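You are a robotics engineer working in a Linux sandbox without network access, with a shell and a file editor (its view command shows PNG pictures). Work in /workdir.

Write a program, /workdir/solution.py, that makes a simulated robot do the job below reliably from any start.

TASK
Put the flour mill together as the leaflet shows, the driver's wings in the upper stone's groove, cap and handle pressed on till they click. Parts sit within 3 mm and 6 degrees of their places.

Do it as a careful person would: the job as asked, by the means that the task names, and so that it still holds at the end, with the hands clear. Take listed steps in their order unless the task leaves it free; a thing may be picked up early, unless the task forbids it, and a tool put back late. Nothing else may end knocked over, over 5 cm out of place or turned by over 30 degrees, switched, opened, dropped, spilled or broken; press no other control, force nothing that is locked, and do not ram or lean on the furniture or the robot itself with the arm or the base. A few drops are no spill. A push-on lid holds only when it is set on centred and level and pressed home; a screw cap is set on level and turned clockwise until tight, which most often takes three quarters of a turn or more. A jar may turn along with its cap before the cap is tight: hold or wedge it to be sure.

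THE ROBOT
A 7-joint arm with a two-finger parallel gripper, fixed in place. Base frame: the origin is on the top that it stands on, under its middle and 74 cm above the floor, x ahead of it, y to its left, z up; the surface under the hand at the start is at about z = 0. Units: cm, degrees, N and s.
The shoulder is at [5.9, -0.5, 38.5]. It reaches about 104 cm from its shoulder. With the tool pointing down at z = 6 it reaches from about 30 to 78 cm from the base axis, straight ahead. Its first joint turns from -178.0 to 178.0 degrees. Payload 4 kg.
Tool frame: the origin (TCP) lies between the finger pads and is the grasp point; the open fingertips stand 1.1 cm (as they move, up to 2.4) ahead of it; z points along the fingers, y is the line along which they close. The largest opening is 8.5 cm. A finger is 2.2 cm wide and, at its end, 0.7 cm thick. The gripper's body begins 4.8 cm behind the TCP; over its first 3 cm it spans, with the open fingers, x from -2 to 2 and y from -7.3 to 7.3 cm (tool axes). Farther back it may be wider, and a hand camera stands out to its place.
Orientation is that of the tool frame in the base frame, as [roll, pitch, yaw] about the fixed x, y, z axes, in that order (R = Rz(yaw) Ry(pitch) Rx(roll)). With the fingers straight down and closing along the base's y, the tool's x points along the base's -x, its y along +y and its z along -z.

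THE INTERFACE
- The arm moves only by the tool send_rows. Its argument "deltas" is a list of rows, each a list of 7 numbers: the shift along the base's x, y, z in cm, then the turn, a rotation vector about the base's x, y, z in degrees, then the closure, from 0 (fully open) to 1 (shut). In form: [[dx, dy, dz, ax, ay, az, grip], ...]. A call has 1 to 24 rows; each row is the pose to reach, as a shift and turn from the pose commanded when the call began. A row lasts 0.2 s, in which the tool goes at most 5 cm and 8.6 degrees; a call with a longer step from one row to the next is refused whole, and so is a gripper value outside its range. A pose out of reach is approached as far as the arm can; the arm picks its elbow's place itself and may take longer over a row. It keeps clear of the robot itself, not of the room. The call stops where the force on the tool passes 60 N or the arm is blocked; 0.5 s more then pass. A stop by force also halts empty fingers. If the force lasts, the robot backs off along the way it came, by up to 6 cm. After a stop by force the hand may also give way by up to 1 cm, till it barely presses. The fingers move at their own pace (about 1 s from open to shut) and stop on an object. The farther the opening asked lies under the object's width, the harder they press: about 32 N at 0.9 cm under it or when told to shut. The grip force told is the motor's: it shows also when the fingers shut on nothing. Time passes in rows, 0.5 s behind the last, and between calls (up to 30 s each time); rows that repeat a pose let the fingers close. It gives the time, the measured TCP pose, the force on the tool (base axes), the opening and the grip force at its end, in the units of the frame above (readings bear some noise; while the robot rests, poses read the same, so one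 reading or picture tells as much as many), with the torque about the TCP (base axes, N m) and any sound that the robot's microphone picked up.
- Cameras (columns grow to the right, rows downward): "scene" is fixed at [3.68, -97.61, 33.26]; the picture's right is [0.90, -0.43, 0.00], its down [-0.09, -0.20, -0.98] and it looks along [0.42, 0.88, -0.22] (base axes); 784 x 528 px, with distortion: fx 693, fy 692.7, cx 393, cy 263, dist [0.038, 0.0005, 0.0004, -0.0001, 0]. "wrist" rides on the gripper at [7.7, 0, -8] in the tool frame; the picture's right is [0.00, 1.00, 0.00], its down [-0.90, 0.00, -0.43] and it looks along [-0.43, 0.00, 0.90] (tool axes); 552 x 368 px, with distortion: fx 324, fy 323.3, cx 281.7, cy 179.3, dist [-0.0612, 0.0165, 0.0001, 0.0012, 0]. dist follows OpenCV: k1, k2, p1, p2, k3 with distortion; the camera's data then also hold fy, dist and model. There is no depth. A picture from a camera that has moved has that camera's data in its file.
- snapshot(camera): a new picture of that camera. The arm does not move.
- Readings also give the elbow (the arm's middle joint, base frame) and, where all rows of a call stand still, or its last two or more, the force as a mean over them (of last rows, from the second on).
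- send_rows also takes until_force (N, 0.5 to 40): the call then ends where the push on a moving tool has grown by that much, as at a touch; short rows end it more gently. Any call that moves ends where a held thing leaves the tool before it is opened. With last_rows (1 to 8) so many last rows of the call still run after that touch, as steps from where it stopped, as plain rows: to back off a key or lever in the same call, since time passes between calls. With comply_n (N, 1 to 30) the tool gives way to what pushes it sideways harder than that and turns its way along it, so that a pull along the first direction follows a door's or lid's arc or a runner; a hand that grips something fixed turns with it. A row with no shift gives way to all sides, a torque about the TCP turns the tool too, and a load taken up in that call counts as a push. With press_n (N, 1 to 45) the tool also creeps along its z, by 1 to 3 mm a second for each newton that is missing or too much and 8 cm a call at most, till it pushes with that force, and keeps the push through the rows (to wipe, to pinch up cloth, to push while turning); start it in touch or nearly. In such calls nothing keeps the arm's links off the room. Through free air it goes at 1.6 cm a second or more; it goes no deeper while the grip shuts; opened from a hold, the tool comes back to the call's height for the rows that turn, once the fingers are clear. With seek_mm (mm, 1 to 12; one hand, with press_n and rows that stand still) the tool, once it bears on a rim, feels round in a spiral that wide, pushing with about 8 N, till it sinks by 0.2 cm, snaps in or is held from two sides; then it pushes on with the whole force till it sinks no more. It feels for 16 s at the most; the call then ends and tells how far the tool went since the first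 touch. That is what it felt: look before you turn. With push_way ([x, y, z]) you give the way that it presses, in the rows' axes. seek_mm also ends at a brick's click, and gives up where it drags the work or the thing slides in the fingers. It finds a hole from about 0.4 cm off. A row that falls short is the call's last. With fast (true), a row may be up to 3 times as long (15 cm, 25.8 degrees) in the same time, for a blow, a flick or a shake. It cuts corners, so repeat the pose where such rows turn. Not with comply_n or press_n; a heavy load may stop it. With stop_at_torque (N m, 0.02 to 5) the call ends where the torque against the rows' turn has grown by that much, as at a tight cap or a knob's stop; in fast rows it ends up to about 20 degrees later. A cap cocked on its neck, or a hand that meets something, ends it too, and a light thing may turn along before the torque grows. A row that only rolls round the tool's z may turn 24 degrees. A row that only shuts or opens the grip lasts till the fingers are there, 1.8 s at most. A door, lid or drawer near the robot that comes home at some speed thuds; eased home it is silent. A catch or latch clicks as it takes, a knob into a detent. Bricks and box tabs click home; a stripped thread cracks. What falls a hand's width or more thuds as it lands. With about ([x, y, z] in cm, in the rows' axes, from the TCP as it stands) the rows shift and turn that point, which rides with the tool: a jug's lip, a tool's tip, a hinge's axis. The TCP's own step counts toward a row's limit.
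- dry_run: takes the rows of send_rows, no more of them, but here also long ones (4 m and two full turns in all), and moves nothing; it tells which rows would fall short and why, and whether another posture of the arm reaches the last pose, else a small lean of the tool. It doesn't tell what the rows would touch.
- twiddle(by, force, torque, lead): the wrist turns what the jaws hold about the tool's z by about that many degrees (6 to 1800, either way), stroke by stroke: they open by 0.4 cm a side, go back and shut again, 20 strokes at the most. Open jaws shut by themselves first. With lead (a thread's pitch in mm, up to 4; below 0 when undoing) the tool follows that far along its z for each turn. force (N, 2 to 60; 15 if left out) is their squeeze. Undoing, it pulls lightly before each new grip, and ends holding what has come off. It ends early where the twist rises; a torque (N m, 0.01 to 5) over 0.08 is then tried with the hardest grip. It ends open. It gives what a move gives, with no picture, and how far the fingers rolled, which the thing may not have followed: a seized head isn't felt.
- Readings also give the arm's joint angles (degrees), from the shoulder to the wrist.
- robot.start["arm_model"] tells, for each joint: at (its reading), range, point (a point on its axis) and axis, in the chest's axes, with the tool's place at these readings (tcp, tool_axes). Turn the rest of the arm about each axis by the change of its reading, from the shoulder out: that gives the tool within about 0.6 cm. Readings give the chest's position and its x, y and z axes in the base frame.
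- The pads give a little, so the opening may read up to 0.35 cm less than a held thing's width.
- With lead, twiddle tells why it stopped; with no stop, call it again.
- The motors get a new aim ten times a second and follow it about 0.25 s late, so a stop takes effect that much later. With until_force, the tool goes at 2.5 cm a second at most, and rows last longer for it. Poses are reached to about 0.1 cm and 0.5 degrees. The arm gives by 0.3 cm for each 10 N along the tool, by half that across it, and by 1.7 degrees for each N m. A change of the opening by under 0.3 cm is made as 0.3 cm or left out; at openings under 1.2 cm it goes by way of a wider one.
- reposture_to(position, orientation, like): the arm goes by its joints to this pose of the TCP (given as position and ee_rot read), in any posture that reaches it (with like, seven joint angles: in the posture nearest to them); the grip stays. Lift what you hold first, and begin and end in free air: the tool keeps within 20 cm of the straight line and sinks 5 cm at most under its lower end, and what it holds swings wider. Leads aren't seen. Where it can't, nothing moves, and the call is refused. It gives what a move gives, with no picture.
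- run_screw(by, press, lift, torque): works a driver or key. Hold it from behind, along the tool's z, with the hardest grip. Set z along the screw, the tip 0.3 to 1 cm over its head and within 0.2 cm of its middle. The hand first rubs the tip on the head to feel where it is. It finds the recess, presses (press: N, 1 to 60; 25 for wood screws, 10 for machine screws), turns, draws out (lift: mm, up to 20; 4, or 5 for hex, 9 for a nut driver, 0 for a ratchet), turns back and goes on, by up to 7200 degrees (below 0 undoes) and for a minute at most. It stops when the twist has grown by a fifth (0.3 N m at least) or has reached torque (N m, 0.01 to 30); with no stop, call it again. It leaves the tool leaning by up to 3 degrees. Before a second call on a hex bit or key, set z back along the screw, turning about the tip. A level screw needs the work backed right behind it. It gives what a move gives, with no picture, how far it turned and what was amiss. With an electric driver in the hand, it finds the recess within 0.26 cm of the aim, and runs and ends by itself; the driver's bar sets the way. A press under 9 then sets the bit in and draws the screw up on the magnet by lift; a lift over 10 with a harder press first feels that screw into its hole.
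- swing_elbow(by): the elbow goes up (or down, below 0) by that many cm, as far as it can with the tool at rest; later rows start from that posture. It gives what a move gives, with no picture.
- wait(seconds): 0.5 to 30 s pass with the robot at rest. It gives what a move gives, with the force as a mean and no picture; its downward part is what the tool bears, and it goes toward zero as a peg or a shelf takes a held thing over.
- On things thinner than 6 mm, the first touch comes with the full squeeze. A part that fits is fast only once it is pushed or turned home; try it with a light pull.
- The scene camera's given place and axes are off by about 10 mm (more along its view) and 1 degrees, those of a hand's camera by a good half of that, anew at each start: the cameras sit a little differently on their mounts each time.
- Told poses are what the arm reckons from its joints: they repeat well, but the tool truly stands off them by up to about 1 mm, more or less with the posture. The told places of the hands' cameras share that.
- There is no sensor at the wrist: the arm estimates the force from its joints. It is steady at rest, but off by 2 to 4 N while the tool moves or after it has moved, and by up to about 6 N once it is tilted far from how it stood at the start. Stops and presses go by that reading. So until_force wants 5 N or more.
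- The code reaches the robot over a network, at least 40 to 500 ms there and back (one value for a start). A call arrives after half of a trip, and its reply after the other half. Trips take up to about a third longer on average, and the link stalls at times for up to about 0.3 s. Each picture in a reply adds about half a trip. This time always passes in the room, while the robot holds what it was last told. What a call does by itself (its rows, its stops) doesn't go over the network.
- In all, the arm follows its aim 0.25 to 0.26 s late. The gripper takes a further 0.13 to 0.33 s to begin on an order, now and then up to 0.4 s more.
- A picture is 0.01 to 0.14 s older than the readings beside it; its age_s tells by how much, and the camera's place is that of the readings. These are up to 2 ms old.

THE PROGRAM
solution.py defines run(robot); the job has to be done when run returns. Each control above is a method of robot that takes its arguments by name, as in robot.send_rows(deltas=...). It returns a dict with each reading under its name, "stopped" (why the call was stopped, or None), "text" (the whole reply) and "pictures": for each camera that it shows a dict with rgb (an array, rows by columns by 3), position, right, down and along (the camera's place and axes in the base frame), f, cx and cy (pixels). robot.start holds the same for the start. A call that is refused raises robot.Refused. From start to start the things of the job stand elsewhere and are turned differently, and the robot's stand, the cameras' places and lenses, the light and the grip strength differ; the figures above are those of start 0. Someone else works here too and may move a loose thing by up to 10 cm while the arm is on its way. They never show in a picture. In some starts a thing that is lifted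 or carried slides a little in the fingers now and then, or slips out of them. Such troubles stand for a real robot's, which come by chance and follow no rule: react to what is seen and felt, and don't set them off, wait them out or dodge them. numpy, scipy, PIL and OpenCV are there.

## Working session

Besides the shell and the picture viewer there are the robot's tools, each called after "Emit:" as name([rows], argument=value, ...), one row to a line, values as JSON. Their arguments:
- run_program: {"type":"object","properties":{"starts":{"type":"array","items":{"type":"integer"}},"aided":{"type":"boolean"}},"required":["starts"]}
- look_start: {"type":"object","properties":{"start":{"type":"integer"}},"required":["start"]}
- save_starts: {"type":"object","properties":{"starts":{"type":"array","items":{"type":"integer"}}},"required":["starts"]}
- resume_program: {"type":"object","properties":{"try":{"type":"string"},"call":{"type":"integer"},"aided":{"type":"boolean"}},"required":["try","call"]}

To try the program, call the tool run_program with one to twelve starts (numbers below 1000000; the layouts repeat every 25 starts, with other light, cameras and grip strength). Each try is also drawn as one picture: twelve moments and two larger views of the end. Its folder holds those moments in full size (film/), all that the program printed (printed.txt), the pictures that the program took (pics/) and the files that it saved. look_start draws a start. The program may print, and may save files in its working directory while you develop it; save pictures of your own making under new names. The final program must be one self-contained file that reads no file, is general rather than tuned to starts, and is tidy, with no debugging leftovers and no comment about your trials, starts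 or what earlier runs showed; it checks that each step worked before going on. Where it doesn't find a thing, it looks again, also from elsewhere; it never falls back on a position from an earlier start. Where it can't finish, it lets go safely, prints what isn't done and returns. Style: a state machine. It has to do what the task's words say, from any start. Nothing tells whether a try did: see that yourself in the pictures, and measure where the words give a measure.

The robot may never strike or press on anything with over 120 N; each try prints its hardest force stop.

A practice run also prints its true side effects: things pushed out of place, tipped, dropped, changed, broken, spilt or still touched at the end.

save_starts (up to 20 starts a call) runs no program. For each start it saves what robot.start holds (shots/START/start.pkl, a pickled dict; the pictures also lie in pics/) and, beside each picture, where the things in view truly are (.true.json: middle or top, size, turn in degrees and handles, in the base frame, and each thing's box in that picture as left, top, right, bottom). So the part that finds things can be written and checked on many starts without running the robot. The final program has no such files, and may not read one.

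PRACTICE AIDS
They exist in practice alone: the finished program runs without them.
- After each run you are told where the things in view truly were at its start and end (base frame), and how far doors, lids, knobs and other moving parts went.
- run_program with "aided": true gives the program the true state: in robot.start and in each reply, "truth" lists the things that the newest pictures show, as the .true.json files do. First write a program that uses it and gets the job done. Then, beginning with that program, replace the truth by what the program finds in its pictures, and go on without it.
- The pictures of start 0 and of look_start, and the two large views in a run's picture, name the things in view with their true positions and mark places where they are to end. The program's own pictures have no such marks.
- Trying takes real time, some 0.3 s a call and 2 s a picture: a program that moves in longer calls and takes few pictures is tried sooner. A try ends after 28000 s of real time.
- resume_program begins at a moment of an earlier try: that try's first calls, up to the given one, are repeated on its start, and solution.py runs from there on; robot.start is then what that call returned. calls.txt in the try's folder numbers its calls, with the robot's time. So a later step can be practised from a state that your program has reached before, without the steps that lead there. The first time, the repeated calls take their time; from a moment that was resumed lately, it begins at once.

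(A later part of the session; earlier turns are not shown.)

```bash
cd /workdir && wc -l src/*.py && cat dev/build.sh dev/final.sh
```

```text
   105 src/a_math.py
    93 src/b_shape.py
   197 src/c_parts.py
   232 src/d_view.py
    60 src/e_fit.py
   150 src/f_kin.py
   288 src/g_find.py
    73 src/h_world.py
   231 src/i_plan.py
    98 src/j_arm.py
   281 src/k_eyes.py
   698 src/n_job.py
  2506 total
#!/bin/bash
# usage: build.sh LIMIT [RESUME-tuple] [extra file]
cd /workdir
{ cat src/[a-z]_*.py dev/rec.py; echo "LIMIT=${1:-99}"; echo "RESUME=${2:-None}"; [ -n "$3" ] && cat "$3"; } > solution.py
python dev/lint.py solution.py
#!/bin/bash
# builds the self-contained program into $1 (default solution.py)
cd /workdir; out=${1:-solution.py}
cat src/[a-z]_*.py | grep -v '#dbg$' > $out
python dev/lint.py $out x; grep -n 'dbg\|show(' $out; wc -l $out
```

```bash
cd /workdir && cat src/n_job.py
```

```text
# ----------------------------------------------------------------------------
# The job, as a state machine
# ----------------------------------------------------------------------------

# seat: the part's pose in the mill's frame. entry: how far from the seat it first meets anything.
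# guide: the part that it has to line up with there. bed: the part that it lines up with in the end.
# short: how far from the seat the fingers take it. snug: within that of the seat, a touch means that it is on.
# finish: the state that brings it home once it is let go. way: the side from which it comes.
# cocks: up to what height over the seat it can get stuck at a slant.
Step = namedtuple("Step", "name seat entry guide bed short snug finish way cocks",
                  defaults=(0.0, 0.35, "check", Z, 0.0))
SPINDLE_FOOT = 4.0
SPINDLE_TIP = SPINDLE_FOOT + SPINDLE_LENGTH


def threaded(name, height, guide, bed, **more):
    return Step(name, shift(z=height), SPINDLE_TIP - height, guide, bed, **more)


STEPS = [
    Step("bed stone", shift(z=DECK), BUSH_TOP - DECK, "housing", "housing"),
    Step("runner stone", shift(z=DECK + STONE), 0.0, "housing", "housing"),
    Step("spindle", shift(z=SPINDLE_FOOT), DECK + 2 * STONE - SPINDLE_FOOT, "housing", "housing", snug=2.6),
    threaded("driver", 9.8, "spindle", "runner stone"),
    threaded("spring", 12.2, "spindle", "driver"),
    threaded("hoop", DECK, "housing", "runner stone", short=2.2, snug=4.7, finish="rock", cocks=4.7),
    threaded("hopper", 11.0, "hoop", "housing"),
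    threaded("bar", 14.9, "spindle", "hopper", cocks=3.6),
    threaded("crank", 16.6, "spindle", "bar", cocks=3.0),
    threaded("cap", 18.2, "crank", "crank", snug=0.4, finish="click", cocks=2.0),
    Step("handle", shift(PIN_AT, 0, 17.4), PIN_TOP - 0.8, "crank", "crank", snug=0.55, finish="click", cocks=2.8),
    Step("drawer", shift(0, FRONT, SILL), 7.8, "housing", "housing", short=2.9, snug=3.5, finish="shut", way=-Y),
]
HOVER, SLIDE, TOUCH, BACKLASH = 1.3, 2.0, 7.0, 7.5
MOST_SETBACKS, MOST_PECKS, MOST_PUSHES, MOST_NUDGES, MOST_PARKS = 12, 24, 24, 3, 4


class Job(Scout):
    """Each state is a method that does one thing, checks it, and names the next state."""

    def __init__(self, robot):
        super().__init__(robot)
        self.step, self.done = STEPS[0], []
        self.setbacks, self.trouble, self.shunned = 0, None, []
        self.nudges, self.parks = Counter(), Counter()
        self.clicks_before, self.mill_in_doubt = 0, False
        self.grip = self.source = self.target = self.as_gripped = None
        self.parking = False
        self.turned, self.drop, self.way_out = np.eye(4), 0.0, Z

    @property
    def next_look(self):
        return "inspect" if self.step.name in self.done else "check"

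    @property
    def clicked(self):
        return self.arm.clicks > self.clicks_before

    @property
    def entry(self):
        return 0.0 if self.parking else self.step.entry

    @property
    def way(self):
        return Z if self.parking else self.world.at["housing"][:3, :3] @ self.step.way

    @property
    def overreach(self):
        """By how much a stone lay farther out than the shoulder lifts it with ease."""
        return max(stance(self.source.tool)[1] - 86, 0) * self.step.name.endswith("stone")

    def run(self, state="start"):
        while state != "end":
            dbg("==", state, self.step.name); checkpoint(self, state)  #dbg
            try:
                state = getattr(self, state)()
            except Exception as trouble:
                dbg("!! setback", state, trouble if isinstance(trouble, Setback) else "CRASH " + __import__("traceback").format_exc())  #dbg
                state = "recover" if self.note_setback(trouble) else "give_up"

    def note_setback(self, trouble):
        """Counts a setback and tells of it. False once the part has had too many."""
        self.setbacks, self.trouble = self.setbacks + 1, f"{self.step.name}: {trouble}"
        print(f"Setback with the {self.trouble}.")
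        return self.setbacks <= MOST_SETBACKS

    def bear_with(self, trouble):
        """Notes a setback that the state itself has an answer to."""
        if not self.note_setback(trouble):
            raise Setback("it has been tried too often")

    def mill_frame(self, name):
        """The mill's frame as a seated part has it: moved to that part's axis at its top, and turned with it."""
        housing, part = self.world.at["housing"], PARTS[name]
        local = inverse(housing) @ self.world.at[name]
        top = apply(local, (0, 0, part.shape.corners[:, 2].max()))
        return housing @ shift(*top[:2]) @ turn(z=wrap(heading(local[:3, 0]), part.period) if part.period else 0)

    def track(self, height):
        """The pose of the part on its way down, at a height over its seat."""
        if self.parking:
            return raised(self.target.at, height)
        step = self.step
        high = step.entry - 1.9
        low = max(high - 1.5, 0.3 * high)
        share = np.interp(height, (low, high), (0, 1)) if high > 0 else 1
        frame = between(self.mill_frame(step.bed), self.mill_frame(step.guide), share)
        return pose(self.way * height + Z * min(height / 10, 0.2) * (1 - self.way[2])) @ frame @ step.seat @ self.turned

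    def height(self):
        """How far the held part is over its seat."""
        return (self.arm.tool @ self.in_hand - self.track(0))[:3, 3] @ self.way

    def on_mill(self, at):
        """Whether a part at this pose is over the place where it belongs."""
        seat = self.world.at["housing"] @ self.step.seat
        return np.linalg.norm(at[:2, 3] - seat[:2, 3]) < 2.5 and at[2, 3] > seat[2, 3] - 1.5

    def holding(self):
        return abs(self.arm.opening - self.grip.width) < max(0.25, 0.15 * self.grip.width)

    def must_hold(self):
        if not self.holding():
            self.shunned.append(self.grip)
            raise Setback("it is not in the fingers")

    def start(self):
        self.survey(20 * (self.setbacks % 3) - 60 * (self.setbacks % 3 == 2))
        return "locate"

    def locate(self):
        if len(self.done) >= LIMIT: return "end"  #dbg
        self.passed_over = ("housing", *self.done)
        if self.mill_in_doubt:
            self.find_mill()
        if len(self.done) == len(STEPS):
            return "inspect"
        self.step = STEPS[len(self.done)]
        name, enough = self.step.name, SURE - 0.04 if self.setbacks > 1 else FOUND
        if not (name in self.world.at and self.measure(name) > enough or self.find(name)):
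            raise Setback("it is not to be seen")
        return "plan"

    def move_mill(self, to):
        """Notes a new pose of the housing. What is on it goes along."""
        move = to @ inverse(self.world.at["housing"])
        for name in ("housing", *self.done):
            self.world.at[name] = move @ self.world.at[name]

    def find_mill(self):
        before = self.world.at["housing"]
        found = self.measure("housing") > FOUND or self.find("housing")
        now, self.world.at["housing"] = self.world.at.get("housing"), before
        if not found:
            raise Setback("the mill is not to be seen")
        self.move_mill(now if now[:3, 0] @ before[:3, 0] > 0 else now @ shift(y=-2.5) @ turn(z=180))
        self.mill_in_doubt = False

    def see_mill(self, views):
        """Makes sure that the mill still stands where it stood, give or take a little."""
        shape, views = PARTS["housing"].shape, self.screened(views, "housing")
        belief = leeway((0.1, 0.1, 0.01), (0.01, 0.01, 0.3))
        at = fit(shape, self.world.at["housing"], views, belief, (3, 2, 1.5, 1, 1))[0]
        dbg("mill", likeness(shape, at, views), err("housing", at))  #dbg
        if likeness(shape, at, views)[0] < FOUND - 0.1:
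            self.find_mill()
        else:
            self.move_mill(at)

    def mill_has_moved(self, view):
        """Whether a picture that should show the housing fairly well shows it gone from its place."""
        shape, at, views = PARTS["housing"].shape, self.world.at["housing"], self.screened([view], "housing")
        return view.open_to(apply(at, shape.specks)).mean() > 0.22 and not stays(shape, at, views, 10.0, 0.14)

    def plan(self):
        step, self.parking = self.step, False
        self.drop = 0.0 if self.on_mill(self.world.at[step.name]) else step.short
        goal = pose(self.way * self.drop) @ self.world.at["housing"] @ step.seat
        move = plan_move(self.world, step.name, goal, step.entry * self.way[2] + HOVER, self.shunned)
        if move is None:
            return "make_room"
        self.grip, self.source, self.target, self.parking = move
        self.parks[step.name] += self.parking
        if self.parking and self.parks[step.name] > MOST_PARKS:
            self.shunned.append(self.grip)
            self.bear_with("it needs yet another grip")
        self.turned, self.drop = (np.eye(4), 0.0) if self.parking else (inverse(goal) @ self.target.at, self.drop)
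        dbg("plan", self.grip.cost, self.grip.tool[:3, 3], self.source.cost, stance(self.source.tool), self.source.opening, self.target.cost, stance(self.target.tool), self.target.opening, self.parking)  #dbg
        return "pick"

    def make_room(self):
        """Where no grip will do, looks at the loose parts next to the wanted one, and sets one of them aside."""
        world, wanted = self.world, self.step.name
        self.bear_with("there is no room to grip it")

        def distance(step):
            shape = PARTS[step.name].shape
            return cloud_gap(world.at[step.name], shape.bounds, apply(world.at[wanted], PARTS[wanted].shape.cloud), 9)

        loose = [step for step in STEPS if step.name in world.at and step.name not in (wanted, "spindle", *self.done)]
        for step in sorted((step for step in loose if distance(step) < 4), key=distance):
            before = distance(step)
            if self.measure(step.name) < FOUND:
                del world.at[step.name]
            if step.name not in world.at or distance(step) > before + 0.5:
                return "plan"
            move = plan_aside(world, step.name)
            if move:
                self.grip, self.source, self.target, self.parking = move
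                self.step, self.turned, self.drop = step, np.eye(4), 0.0
                return "pick"
        return "locate"

    def grasp(self, above):
        """Comes down on the part from a height, if it is still where it was seen, and closes the fingers on it."""
        name, arm, grip = self.step.name, self.arm, self.grip
        shape, at, up = PARTS[name].shape, self.source.at, self.source.way
        self.way_out = up
        self.go(within_reach(pose(up * above) @ self.source.tool))
        arm.open_to(self.source.opening)
        views = self.screened([self.snap()], name)
        at = fit(shape, at, views, leeway((0.1, 0.1, 0.04), (0.3, 0.3, 1)), (3, 2, 1.5, 1, 1))[0]
        dbg("before pick", likeness(shape, at, views), change(self.source.at, at)); show("pick", views, shape, at)  #dbg
        if name not in self.done and not stays(shape, at, views, 10.0, 0.22):
            raise Setback("it has moved")
        tool = at @ grip.tool
        if not (arm.line(pose(up * 3) @ tool, 1.0, until_force=12) and arm.line(tool, 0.3, until_force=9)):
            if apart(arm.tool, tool) > 0.45:
                self.shunned.append(grip)
                raise Setback("the fingers met something")
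        arm.open_to(0)
        off = apply(inverse(arm.tool), tool[:3, 3])
        dbg("gripped", arm.opening, grip.width, off)  #dbg
        if not self.holding():
            self.shunned.append(grip)
            raise Setback("the fingers did not close on it")
        self.held, self.way_out = name, way_up(tool)
        self.in_hand = self.as_gripped = shift(off[0], 0, off[2]) @ inverse(grip.tool)

    def pick(self):
        at = self.source.at
        clear = self.entry + HOVER + SLIDE - (at[2, 3] - self.track(0)[2, 3]) if self.on_mill(at) else 0.0
        self.grasp(max(5.0, clear))
        self.clicks_before = self.arm.clicks
        if self.overreach:
            inward = unit((SHOULDER_AT - at[:3, 3]) * (1, 1, 0))
            self.arm.move_by(Z * 6 + inward * self.overreach, 0.12)
        else:
            self.arm.move_by(way_up(self.source.tool) * max(clear, 6.0 if self.held == "spindle" else 3.5), 0.6)
        if not self.holding():
            self.shunned.append(self.grip)
            raise Setback("it did not come up with the fingers")
        return "carry"

    def see_held(self, earlier=()):
        """Finds how the part sits between the pads, from a new picture and earlier ones. Gives the picture."""
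        part, view = PARTS[self.held], self.snap()
        self.must_hold()
        views = [each.taken_from(view.tool) for each in earlier] + self.screened([view], self.held)
        at = find_held(part, view.tool @ self.in_hand, self.grip, views)
        dbg("held", likeness(part.shape, at, views)[0], change(view.tool @ self.in_hand @ pose(self.grip.centre), at @ pose(self.grip.centre)), err(self.held, at)); show("held", views[-1:], part.shape, at)  #dbg
        self.in_hand = inverse(view.tool) @ at
        return view

    def see_guide(self, views):
        """Sets the place of the guide right, by the pictures that also show the held part."""
        name, world = self.step.guide, self.world
        shape, before = PARTS[name].shape, world.at[name]
        if name == "spindle":
            self.see_spindle(views, 0.3)
        else:
            belief = leeway((0.08, 0.08, 0.02), (0.05, 0.05, 0.3))
            world.at[name] = fit(shape, before, self.screened(views, name), belief, (3, 2, 1.5, 1, 1))[0]
        dbg("guide", likeness(shape, world.at[name], views), change(before @ shift(z=shape.corners[:, 2].max()), world.at[name] @ shift(z=shape.corners[:, 2].max())), err(name, world.at[name])); show("guide", views[-1:], shape, world.at[name])  #dbg

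    def see_spindle(self, views, lean):
        """Finds how the seated spindle leans and is turned."""
        shape, at = PARTS["spindle"].shape, self.world.at["spindle"]
        views, belief = self.screened(views, "spindle"), leeway((0.02, 0.02, 0.03), (lean, lean, 3 * lean))
        starts = [nudged(at, np.r_[0, 0, 0, step]) for step in lattice(1.5 * lean, 1.0)]
        fits = [fit(shape, start, views, belief, (3, 2, 1.5, 1, 1), STILL[0], at)[0] for start in starts]
        self.world.at["spindle"] = max(fits, key=lambda at: likeness(shape, at, views)[0])

    def carry(self):
        self.go(within_reach(raised(self.track(self.entry + HOVER), SLIDE) @ inverse(self.in_hand)), 3.0)
        return "align"

    def mind_wrist(self):
        """Makes sure that the wrist has room at the seat, with the part as it now sits in the fingers."""
        tool = self.track(self.drop) @ inverse(self.in_hand)
        if self.world.gap(tool, BODY_BOXES[3:], self.world.cloud(self.held)) < -0.3:
            dbg("!! no room for the wrist")  #dbg
< truncated lines 295-433 >
...s a cocked hoop down at the highest point of its rim, with the shut fingertips."""
        arm, at = self.arm, inverse(self.track(0)) @ self.world.at["hoop"]
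        uphill = unit(Z - at[:3, 2] * at[2, 2])
        x, y, z = apply(at, (0, 0, 5.4)) + 5.6 * uphill
        on_rim = shift(x, y, 5.4) @ turn(z=heading(uphill)) @ shift(0.35, 0, fingertip(0))
        tool, = self.best_pushers([[on_rim @ turn(z=side) @ DOWN] for side in (0, 180)], 0)
        arm.open_to(0)
        self.go(raised(tool, z - 4.0))
        arm.line(raised(tool, max(z - 8.0, -0.5)), 0.2, until_force=36)
        dbg("  level", z - 5.4, (arm.tool - tool)[2, 3], arm.force)  #dbg
        arm.move_by(Z * 6, 0.8)
        arm.open_to(FULL_OPENING)
        return "check"

    def click(self):
        """Presses the part home with the shut fingertips, harder each time, till it clicks."""
        arm, top = self.arm, PARTS[self.step.name].shape.corners[:, 2].max()
        tool, = self.best_pushers([[shift(z=top + fingertip(0)) @ turn(z=yaw) @ DOWN] for yaw in range(0, 360, 15)], 0)
        arm.open_to(0)
        self.go(raised(tool, self.proud() + 1.4))
        touched = not arm.line(raised(tool, -1.0), 0.2, until_force=TOUCH)
        dbg("  touch", (arm.tool - tool)[2, 3], arm.force, arm.clicks)  #dbg
        for force in (9, 13, 17, 21, 26, 31, 38, 45):
            if touched and not self.clicked:
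                arm.follow([arm.aim] * 6, press_n=force)
                dbg("  press", force, (arm.tool - tool)[2, 3], arm.force, arm.clicks)  #dbg
        self.world.at[self.step.name] = self.track(max((arm.tool - tool)[2, 3], 0))
        arm.move_by(Z * 5, 0.8)
        arm.open_to(FULL_OPENING)
        return "check"

    def shut(self):
        """Pushes the drawer in by its knob, with the side of the shut fingers."""
        arm = self.arm
        tool, = self.best_pushers([[shift(0, -3.4, 0.7) @ turn(x=lean) @ turn(z=yaw) @ DOWN @ shift(z=-fingertip(0))]
                                   for lean in (0, 10, 20) for yaw in (-90, 90)], 0)
        arm.open_to(0)
        self.go(pose(self.way * (self.proud() + 1.6)) @ tool)
        arm.line(pose(self.way * -0.8) @ tool, 0.2, until_force=TOUCH)
        dbg("  touch", (arm.tool - tool)[:3, 3] @ self.way, arm.force, arm.clicks)  #dbg
        self.world.at["drawer"] = self.track(max((arm.tool - tool)[:3, 3] @ self.way, 0))
        arm.move_by(self.way * 2, 0.8)
        arm.move_by(Z * 6)
        arm.open_to(FULL_OPENING)
        return self.next_look

    def see_placed(self, views, left_at):
        """The best match for a part that is home, on its way there, cocked or beside its seat: likeness and pose."""
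        step, part, home = self.step, PARTS[self.step.name], self.track(0)
        shape, yaws = part.shape, range(-48, 49, 6) if part.period else [0]

        def best_fit(poses, reach, starts=()):
            guesses, moves = [], lattice(reach, 0.15)
            for at in poses:
                scores = likeness(shape, at, views, moves, 0.1)
                guesses.append((scores.max(), pose(moves[scores.argmax()]) @ at))
            fits = [fit(shape, at, views, leeway(0.3, 3), (3, 2, 2, 1.5, 1.5, 1, 1))[0]
                    for at in [*starts] + [at for _, at in leading(guesses, 3 if starts else 9)]]
            return max(((likeness(shape, at, views)[0], at) for at in fits), key=score_of)

        level = best_fit(map(self.track, np.arange(0, self.entry + 1, 0.4)), 0.6, [left_at, home])
        if not step.cocks or level[0] > 0.4 and apart(level[1], home) < (0.5 if part.period else 0.3):
            return level
        cocked = best_fit([nudged(at @ turn(z=yaw), np.r_[0, 0, 0, tip], apply(at, Z * shape.middle[2] / 2))
                           for tip, yaw in product(lattice(3.6, 1.0) * 6, yaws)
                           for at in map(self.track, np.arange(np.linalg.norm(tip) / 14, step.cocks, 0.4))], 0.6)
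        other = max(cocked, best_fit([home @ turn(z=yaw) for yaw in yaws], 3.0), key=score_of)
        return other if other[0] > level[0] + 0.02 else level

    def see_runner(self, views):
        """Finds where the runner stone lies, and how its groove runs."""
        shape = PARTS["runner stone"].shape
        at = best_turn(shape, self.world.at["runner stone"], views, 20)
        self.world.at["runner stone"] = fit(shape, at, views, leeway((0.3, 0.3, 0.03), (0.2, 0.2, 3)))[0]
        dbg("runner", self.off_axis("runner stone") @ self.world.at["housing"][:3, :2], self.groove_turn(), err("runner stone", self.world.at["runner stone"]))  #dbg

    def check(self):
        """Looks whether the part sits in its place."""
        name, world = self.step.name, self.world
        shape, left_at = PARTS[name].shape, world.at[name]
        world.at[name] = self.track(0)
        centre = apply(world.at[name], shape.middle)
        tip = apply(world.at["spindle"], [Z * SPINDLE_LENGTH]) if "spindle" in self.done + [name] else None
        views = self.look(centre if tip is None or name == "drawer" else (centre + tip[0]) / 2, 22, 38, 3, name)
        self.see_mill(views)
        score, at = self.see_placed(self.screened(views, name), left_at)
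        world.at[name] = at
        bare = tip is not None and "crank" not in self.done + [name] * int(score > FOUND)
        if bare and any(view.open_to(tip)[0] for view in self.screened(views, "spindle")):
            self.see_spindle(views, 1.0)
            dbg("spindle", change(np.eye(4), inverse(world.at["housing"]) @ world.at["spindle"]), err("spindle", world.at["spindle"]))  #dbg
        if name in ("runner stone", "hoop") and self.misfit(self.step)[1] < 0.35:
            self.see_runner(self.screened(views, "runner stone"))
        dbg("check", score, self.misfit(self.step), err(name, at)); show("check", views, shape, at, [(PARTS["spindle"].shape, world.at["spindle"])])  #dbg
        if score < FOUND - 0.08:
            self.bear_with("it is not on the mill")
            world.at[name] = left_at
            if not self.find(name):
                world.at[name] = left_at
                raise Setback("it is not to be seen")
            return "plan"
        return self.verdict()

    def verdict(self):
        """Says how to go on from where the part was just seen."""
        step = self.step
        aside, height = self.misfit(step)
        if step.finish == "click":
            home = self.clicked
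        else:
            home = height < 0.35 and aside < (0.2 if step.finish == "shut" else 1.3)
        if not home:
            self.bear_with("it is not home")
            beside = np.linalg.norm((self.track(self.proud()) - self.world.at[step.name])[:3, 3])
            if step.finish == "check" or beside > 1.2 + (step.finish == "rock") or self.proud() > step.snug:
                return "plan"
            return "level" if step.finish == "rock" and angle(self.world.at["hoop"][:3, 2], Z) > 4 else step.finish
        if step.name == "runner stone" and self.wants_nudge(step):
            return "straighten"
        if step.name == "hoop" and self.wants_grind():
            return "grind"
        self.done.append(step.name)
        self.setbacks, self.shunned = 0, []
        self.world.pile = DECK + STONE * min(len(self.done), 2)
        return "locate"

    def true_place(self, step, at):
        """Of the poses in which a part is in its place, the nearest to a pose."""
        seat, period = self.world.at["housing"] @ step.seat, PARTS[step.name].period
        yaw = heading((inverse(seat) @ at)[:3, 0])
        return seat @ turn(z=yaw - wrap(yaw, period) if period else yaw)

    def misfit(self, step):
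        """How far any point of a part is beside its place, and how far above or below."""
        at, corners = self.world.at[step.name], PARTS[step.name].shape.corners
        off = apply(at, corners) - apply(self.true_place(step, at), corners)
        return np.array([np.linalg.norm(off[:, :2], axis=1).max(), np.abs(off[:, 2]).max()])

    def wants_nudge(self, step):
        return self.misfit(step)[0] > 0.22 and self.nudges[step.name] < MOST_NUDGES

    def straighten(self):
        """Pinches a part that is on but out of true, and slides it to its place."""
        step, world = self.step, self.world
        self.nudges[step.name] += 1
        site = Site(world, PARTS[step.name], world.at[step.name], world.cloud(step.name))
        _, self.grip, self.source, self.target = best_move(site, site, self.shunned)
        if self.grip is None:
            return self.next_look
        dbg("plan", self.grip.cost, self.grip.tool[:3, 3], self.source.cost, stance(self.source.tool), self.source.opening)  #dbg
        self.grasp(5.0)
        self.see_held()
        at = self.arm.tool @ self.in_hand
        move = change(at, self.true_place(step, at)) * (1, 1, 0, 0, 0, 1)
        self.arm.line(nudged(self.arm.tool, move, at[:3, 3]), 0.1, until_force=TOUCH)
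        dbg("nudged", move, self.arm.force, self.arm.stopped)  #dbg
        self.let_go()
        return self.next_look

    def off_axis(self, name):
        return (apply(self.world.at[name], PARTS[name].shape.middle) - self.world.at["housing"][:3, 3]) * (1, 1, 0)

    def groove_turn(self):
        return wrap(heading((inverse(self.world.at["housing"]) @ self.world.at["runner stone"])[:3, 0]), 180)

    def wants_grind(self):
        off = max(np.linalg.norm(self.off_axis(name)) for name in ("hoop", "runner stone"))
        return (off > 0.19 or abs(self.groove_turn()) > 3) and self.nudges["spindle"] < MOST_NUDGES

    def grind(self):
        """Sets the runner stone true by the spindle; the hoop goes along. The driver can only shove the stone
        across its groove, so the stone gets a quarter turn, then the shove, and is turned back."""
        arm, askew = self.arm, self.groove_turn()
        self.nudges["spindle"] += 1
        foot = self.world.at["housing"] @ shift(z=SPINDLE_FOOT)
        lean = np.clip(4.0 * self.off_axis("runner stone") @ foot[:3, 0], -1.9, 1.9)
        path = [(0, askew), (lean, askew), (lean, 95), (-lean, 95), (-lean, -BACKLASH), (-lean, 0), (0, 0)]
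        side = min(range(0, 360, 90), key=lambda side: abs(stance(foot @ turn(z=side + 45) @ DOWN)[5]))
        tools = [foot @ turn(y=tip) @ shift(z=SHOULDER) @ turn(z=side + yaw) @ DOWN for tip, yaw in path]
        arm.open_to(3.0)
        self.go(raised(tools[0], 5.0))
        if arm.line(tools[0], 0.4, until_force=9):
            arm.open_to(0)
            for tool in tools[1:]:
                arm.line(tool, 0.15 if angle(tool[:3, 0], arm.aim[:3, 0]) < 20 else 0.7, until_force=15)
                dbg("  grind", arm.stopped, arm.force, change(tool, arm.tool))  #dbg
            arm.open_to(3.0)
        arm.move_by(Z * 5, 0.8)
        arm.open_to(FULL_OPENING)
        return "check"

    def inspect(self):
        """Looks the whole mill over, and has what is out of true set right."""
        world, steps = self.world, {step.name: step for step in STEPS}
        views = self.look(apply(world.at["housing"], (1.5, -1.5, 13)), 27, 35, 3)
        views += self.look(apply(world.at["housing"], (0, FRONT, 6)), 26, 40, 1, "drawer")
        self.see_mill(views)
        astray = []
        for name in ("hoop", "hopper", "bar", "crank", "cap", "handle", "drawer"):
            shape, seen = PARTS[name].shape, self.screened(views, name)
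            at = self.mill_frame("crank") @ steps[name].seat if name in ("cap", "handle") else world.at[name]
            at = best_turn(shape, at, seen, 12) if name in ("bar", "crank") else at
            world.at[name] = fit(shape, at, seen, leeway(0.3, (1, 1, 3)), (3, 2, 2, 1.5, 1.5, 1, 1))[0]
            dbg("inspect", name, likeness(shape, world.at[name], seen), self.misfit(steps[name]), err(name, world.at[name]))  #dbg
            if self.misfit(steps[name]).max() > 0.5 or likeness(shape, world.at[name], seen)[0] < 0.12:
                astray.append(name)
        show("inspect", views, PARTS["hopper"].shape + PARTS["housing"].shape.moved(shift(z=-11)), world.at["hopper"], [(PARTS[n].shape, world.at[n]) for n in ("bar", "crank", "cap", "handle", "drawer")])  #dbg
        for name, state in (("bar", "straighten"), ("cap", "straighten"), ("handle", "straighten"), ("drawer", "shut")):
            if self.wants_nudge(steps[name]):
                self.step = steps[name]
                self.nudges[name] += state == "shut"
                return state
        print("Not quite in place: " + ", ".join(astray) if astray else "The mill is put together.")
        return "end"

    def lift_clear(self):
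        """Takes the held part back out the way it went in."""
        if self.way[2] < 0.5 and self.height() < self.entry + 0.5:
            self.arm.line(self.track(self.entry + HOVER) @ inverse(self.in_hand), 0.6, until_force=15)
        self.arm.move_by(Z * np.clip(self.entry + HOVER + SLIDE - self.height(), 2, 16), 0.6, until_force=15)

    def back_off(self):
        """Gets the empty fingers clear of whatever they were at."""
        arm = self.arm
        if self.grip and arm.opening < FULL_OPENING - 0.5:
            arm.open_to(max(arm.opening, min(self.grip.width + 0.8, FULL_OPENING)))
            arm.move_by(self.way_out * 6, 0.8, until_force=15)
        arm.open_to(FULL_OPENING)

    def recover(self):
        """Gets the hand clear after a setback, and goes on from what it has or has not in its fingers."""
        if self.world.unseen_below:
            return "start"
        at = self.arm.tool @ self.in_hand if self.held else None
        if self.held and self.holding():
            if not self.parking and self.on_mill(at) and -0.7 < self.height() < self.step.snug:
                return "release"
            self.lift_clear()
            go_on = self.parking or self.setbacks % 2 or self.on_mill(self.source.at) or self.overreach
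            return "carry" if go_on else "put_back"
        self.held = None
        self.back_off()
        if at is None:
            at = self.world.at.get(self.step.name)
        else:
            self.world.at[self.step.name] = raised(at, self.world.ledge(at[None, :3, 3])[0] - at[2, 3])
        return "check" if at is not None and self.on_mill(at) and self.step.name not in self.done else "locate"

    def give_up(self):
        """Sets down what it holds, gets clear, and tells what is left."""
        with suppress(Exception):
            if self.held and self.holding():
                with suppress(Setback):
                    self.lift_clear()
                    self.go(raised(self.source.at, self.entry + HOVER) @ inverse(self.in_hand), 3.0)
                self.arm.move_by(Z * (1 - self.arm.tool[2, 3]), 0.4, until_force=TOUCH)
                self.let_go()
            self.back_off()
        left = ", ".join(step.name for step in STEPS[len(self.done):]) or "the last look over the mill"
        print(f"Not done: {left} ({self.trouble}).")
        return "end"


def run(robot):
    return dev_run(robot)  #dbg
    Job(robot).run()
```

```bash
cd /workdir && sed -n 288,440p src/n_job.py
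```

```text
        return "align"

    def mind_wrist(self):
        """Makes sure that the wrist has room at the seat, with the part as it now sits in the fingers."""
        tool = self.track(self.drop) @ inverse(self.in_hand)
        if self.world.gap(tool, BODY_BOXES[3:], self.world.cloud(self.held)) < -0.3:
            dbg("!! no room for the wrist")  #dbg
            if not self.parking:
                raise Setback("it sits askew in the fingers")
            self.target = self.target._replace(at=self.target.tool @ self.in_hand)

    def hover(self, height, pace, force):
        self.mind_wrist()
        self.arm.line(self.track(self.entry + height) @ inverse(self.in_hand), pace, until_force=force)

    def align(self):
        views = [self.see_held()]
        if not (self.parking or self.setbacks) and self.mill_has_moved(views[0]):
            return "put_back"
        for _ in range(3):
            self.hover(HOVER, 0.5, 15)
            before = self.in_hand
            views = [views[-1], self.see_held(views[-1:])]
            if apart(before, self.in_hand) < 0.3:
                break
        if not self.parking:
            self.see_guide(views)
        self.hover(0.7, 0.3, TOUCH)
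        return "insert"

    def descend(self, down_to, aside):
        """Lowers the held part along its track, a little aside of it, till it touches. False if it did."""
        self.mind_wrist()
        start = self.height()
        heights = np.linspace(start, down_to, 2 + int(abs(start - down_to) / 0.14))[1:]
        fading = np.clip((heights + 1) / start, 0, 1) if start > 1 else np.ones(len(heights))
        poses = [nudged(self.track(height), aside * share) for height, share in zip(heights, fading)]
        free = self.arm.follow([at @ inverse(self.in_hand) for at in poses], until_force=TOUCH)
        dbg("  descend", free, self.height(), aside, self.arm.force, self.arm.clicks)  #dbg
        self.must_hold()
        return free

    def feel_for_seat(self, aside):
        """Lowers the held part till it touches, even if it has not slid in the fingers as it seemed to."""
        tool = self.arm.tool
        slid = max((tool @ self.as_gripped - tool @ self.in_hand)[:3, 3] @ self.way, 0)
        if self.descend(-1.0 - slid, aside):
            self.see_held()
            if self.height() < -0.7 and not self.parking:
                raise Setback("it finds nothing to rest on")
        elif self.height() < -0.35:
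            self.in_hand = inverse(self.arm.tool) @ pose(-self.way * self.height()) @ self.arm.tool @ self.in_hand

    def rub(self):
        """Slides and turns the caught part to and fro under a light push, so that it can drop in."""
        at, phases = self.track(self.height() - 0.15), np.linspace(0, 2 * math.pi, 72)
        across = self.mill_frame(self.step.bed)[:3, 1]
        self.arm.follow([nudged(at, np.r_[across * 0.18 * math.sin(phase), Z * 2.5 * math.sin(6 * phase)])
                         @ inverse(self.in_hand) for phase in phases], until_force=15)

    def insert(self):
        """Lowers the part to its seat. Where it catches, lifts it a hair and tries again beside that place."""
        aside, pecks, caught, snug = np.zeros(6), 0, math.inf, 0.35 if self.parking else self.step.snug
        for _ in range(MOST_PECKS):
            if self.drop:
                self.descend(self.drop, aside)
            else:
                self.feel_for_seat(aside)
            if self.height() < max(snug, self.drop + 0.2):
                return "release"
            if self.height() < caught - 0.4:
                pecks = 0
            if pecks % 8 == 0:
                self.see_held()
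                if self.height() < snug or self.parking:
                    return "release"
            caught, pecks = self.height(), pecks + 1
            if self.held == "driver" and caught < 1.1 and pecks % 2:
                aside = np.zeros(6)
                self.rub()
                continue
            spread = (0.12 if caught > self.entry - 0.5 or self.held == "spindle" else 0.06) * math.sqrt(pecks)
            aside = np.r_[apply(swing(Z, self.way) @ turn(z=137.5 * pecks), (spread, 0, 0)),
                          Z * (0, 1, -1)[pecks % 3] * min(pecks / 2, 5) * max(self.way[2], 0.2)]
            self.arm.move_by(self.way * 0.35, 0.35)
            self.arm.line(nudged(self.track(caught + 0.35), aside) @ inverse(self.in_hand), 0.3)
        if caught < min(SLIDE, self.entry - 1.0):
            self.descend(-1.0, np.zeros(6))
            return "release"
        raise Setback("it does not go in")

    def let_go(self):
        arm, name = self.arm, self.held
        self.world.at[name] = arm.tool @ self.in_hand
        arm.open_to(self.target.opening)
        self.held = None
        self.way_out = self.target.way
        arm.move_by(self.way_out * max(5.0, self.entry * self.way[2] + 1.0), 0.8)
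        arm.open_to(FULL_OPENING)

    def release(self):
        self.let_go()
        return "locate" if self.parking else self.step.finish

    def put_back(self):
        """Frees the hand, so as to look for the mill afresh."""
        self.target, self.parking, self.drop, self.mill_in_doubt = self.source, True, 0.0, True
        self.bear_with("the mill may have moved")
        return "carry"

    def proud(self):
        """How far from its seat the part is thought to be."""
        return (self.world.at[self.step.name] - self.track(0))[:3, 3] @ self.way

    def best_pushers(self, choices, opening):
        """Of several sets of tool poses, given in the frame of the seated part, the set that suits the arm best."""
        home, cloud, spin = self.track(0), self.world.cloud(self.step.name), self.arm.stance()[5]

        def cost(tool):
            cramped = max(1.0 - self.world.room(tool, opening, cloud), 0)
            return effort(tool) + 10 * cramped + abs(stance(tool)[5] - spin) / 200

        return min(([home @ each for each in choice] for choice in choices), key=lambda tools: sum(map(cost, tools)))

    def rock(self):
        """Works the snug hoop down over the stones, with the open fingertips on one side and the other in turn."""
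        arm, on_rim = self.arm, shift(3.5, 0, 5.4) @ turn(y=25) @ shift(-1.1, 0, fingertip(FULL_OPENING))
        tools = self.best_pushers([[turn(z=yaw + side) @ on_rim @ turn(z=side + spin) @ DOWN for side in (0, 180)]
                                   for yaw in range(0, 180, 15) for spin in (0, 180)], FULL_OPENING)
        sides, gains, lead = [self.proud()] * 2, [1.0, 1.0], 1.0
        for k in range(MOST_PUSHES):
            side = k % 2
            self.go(raised(tools[side], max(sides) + 1.4))
            arm.line(raised(tools[side], max(min(sides) - lead, -1.1)), 0.3, until_force=36)
            height = (arm.tool - tools[side])[2, 3]
            dbg("  rock", height, arm.force)  #dbg
            gains[side], sides[side] = sides[side] - height, height
            lead += 0.2 * (gains[side] < 0.4)
            arm.move_by(Z * 2.5, 0.8)
            self.world.at["hoop"] = self.track(max(*sides, 0))
            if height < -0.5 or max(gains) < 0.15 and (max(sides) < 0.2 or lead > 2.2):
                break
        return "check"

    def level(self):
        """Presses a cocked hoop down at the highest point of its rim, with the shut fingertips."""
        arm, at = self.arm, inverse(self.track(0)) @ self.world.at["hoop"]
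        uphill = unit(Z - at[:3, 2] * at[2, 2])
        x, y, z = apply(at, (0, 0, 5.4)) + 5.6 * uphill
        on_rim = shift(x, y, 5.4) @ turn(z=heading(uphill)) @ shift(0.35, 0, fingertip(0))
        tool, = self.best_pushers([[on_rim @ turn(z=side) @ DOWN] for side in (0, 180)], 0)
        arm.open_to(0)
        self.go(raised(tool, z - 4.0))
```

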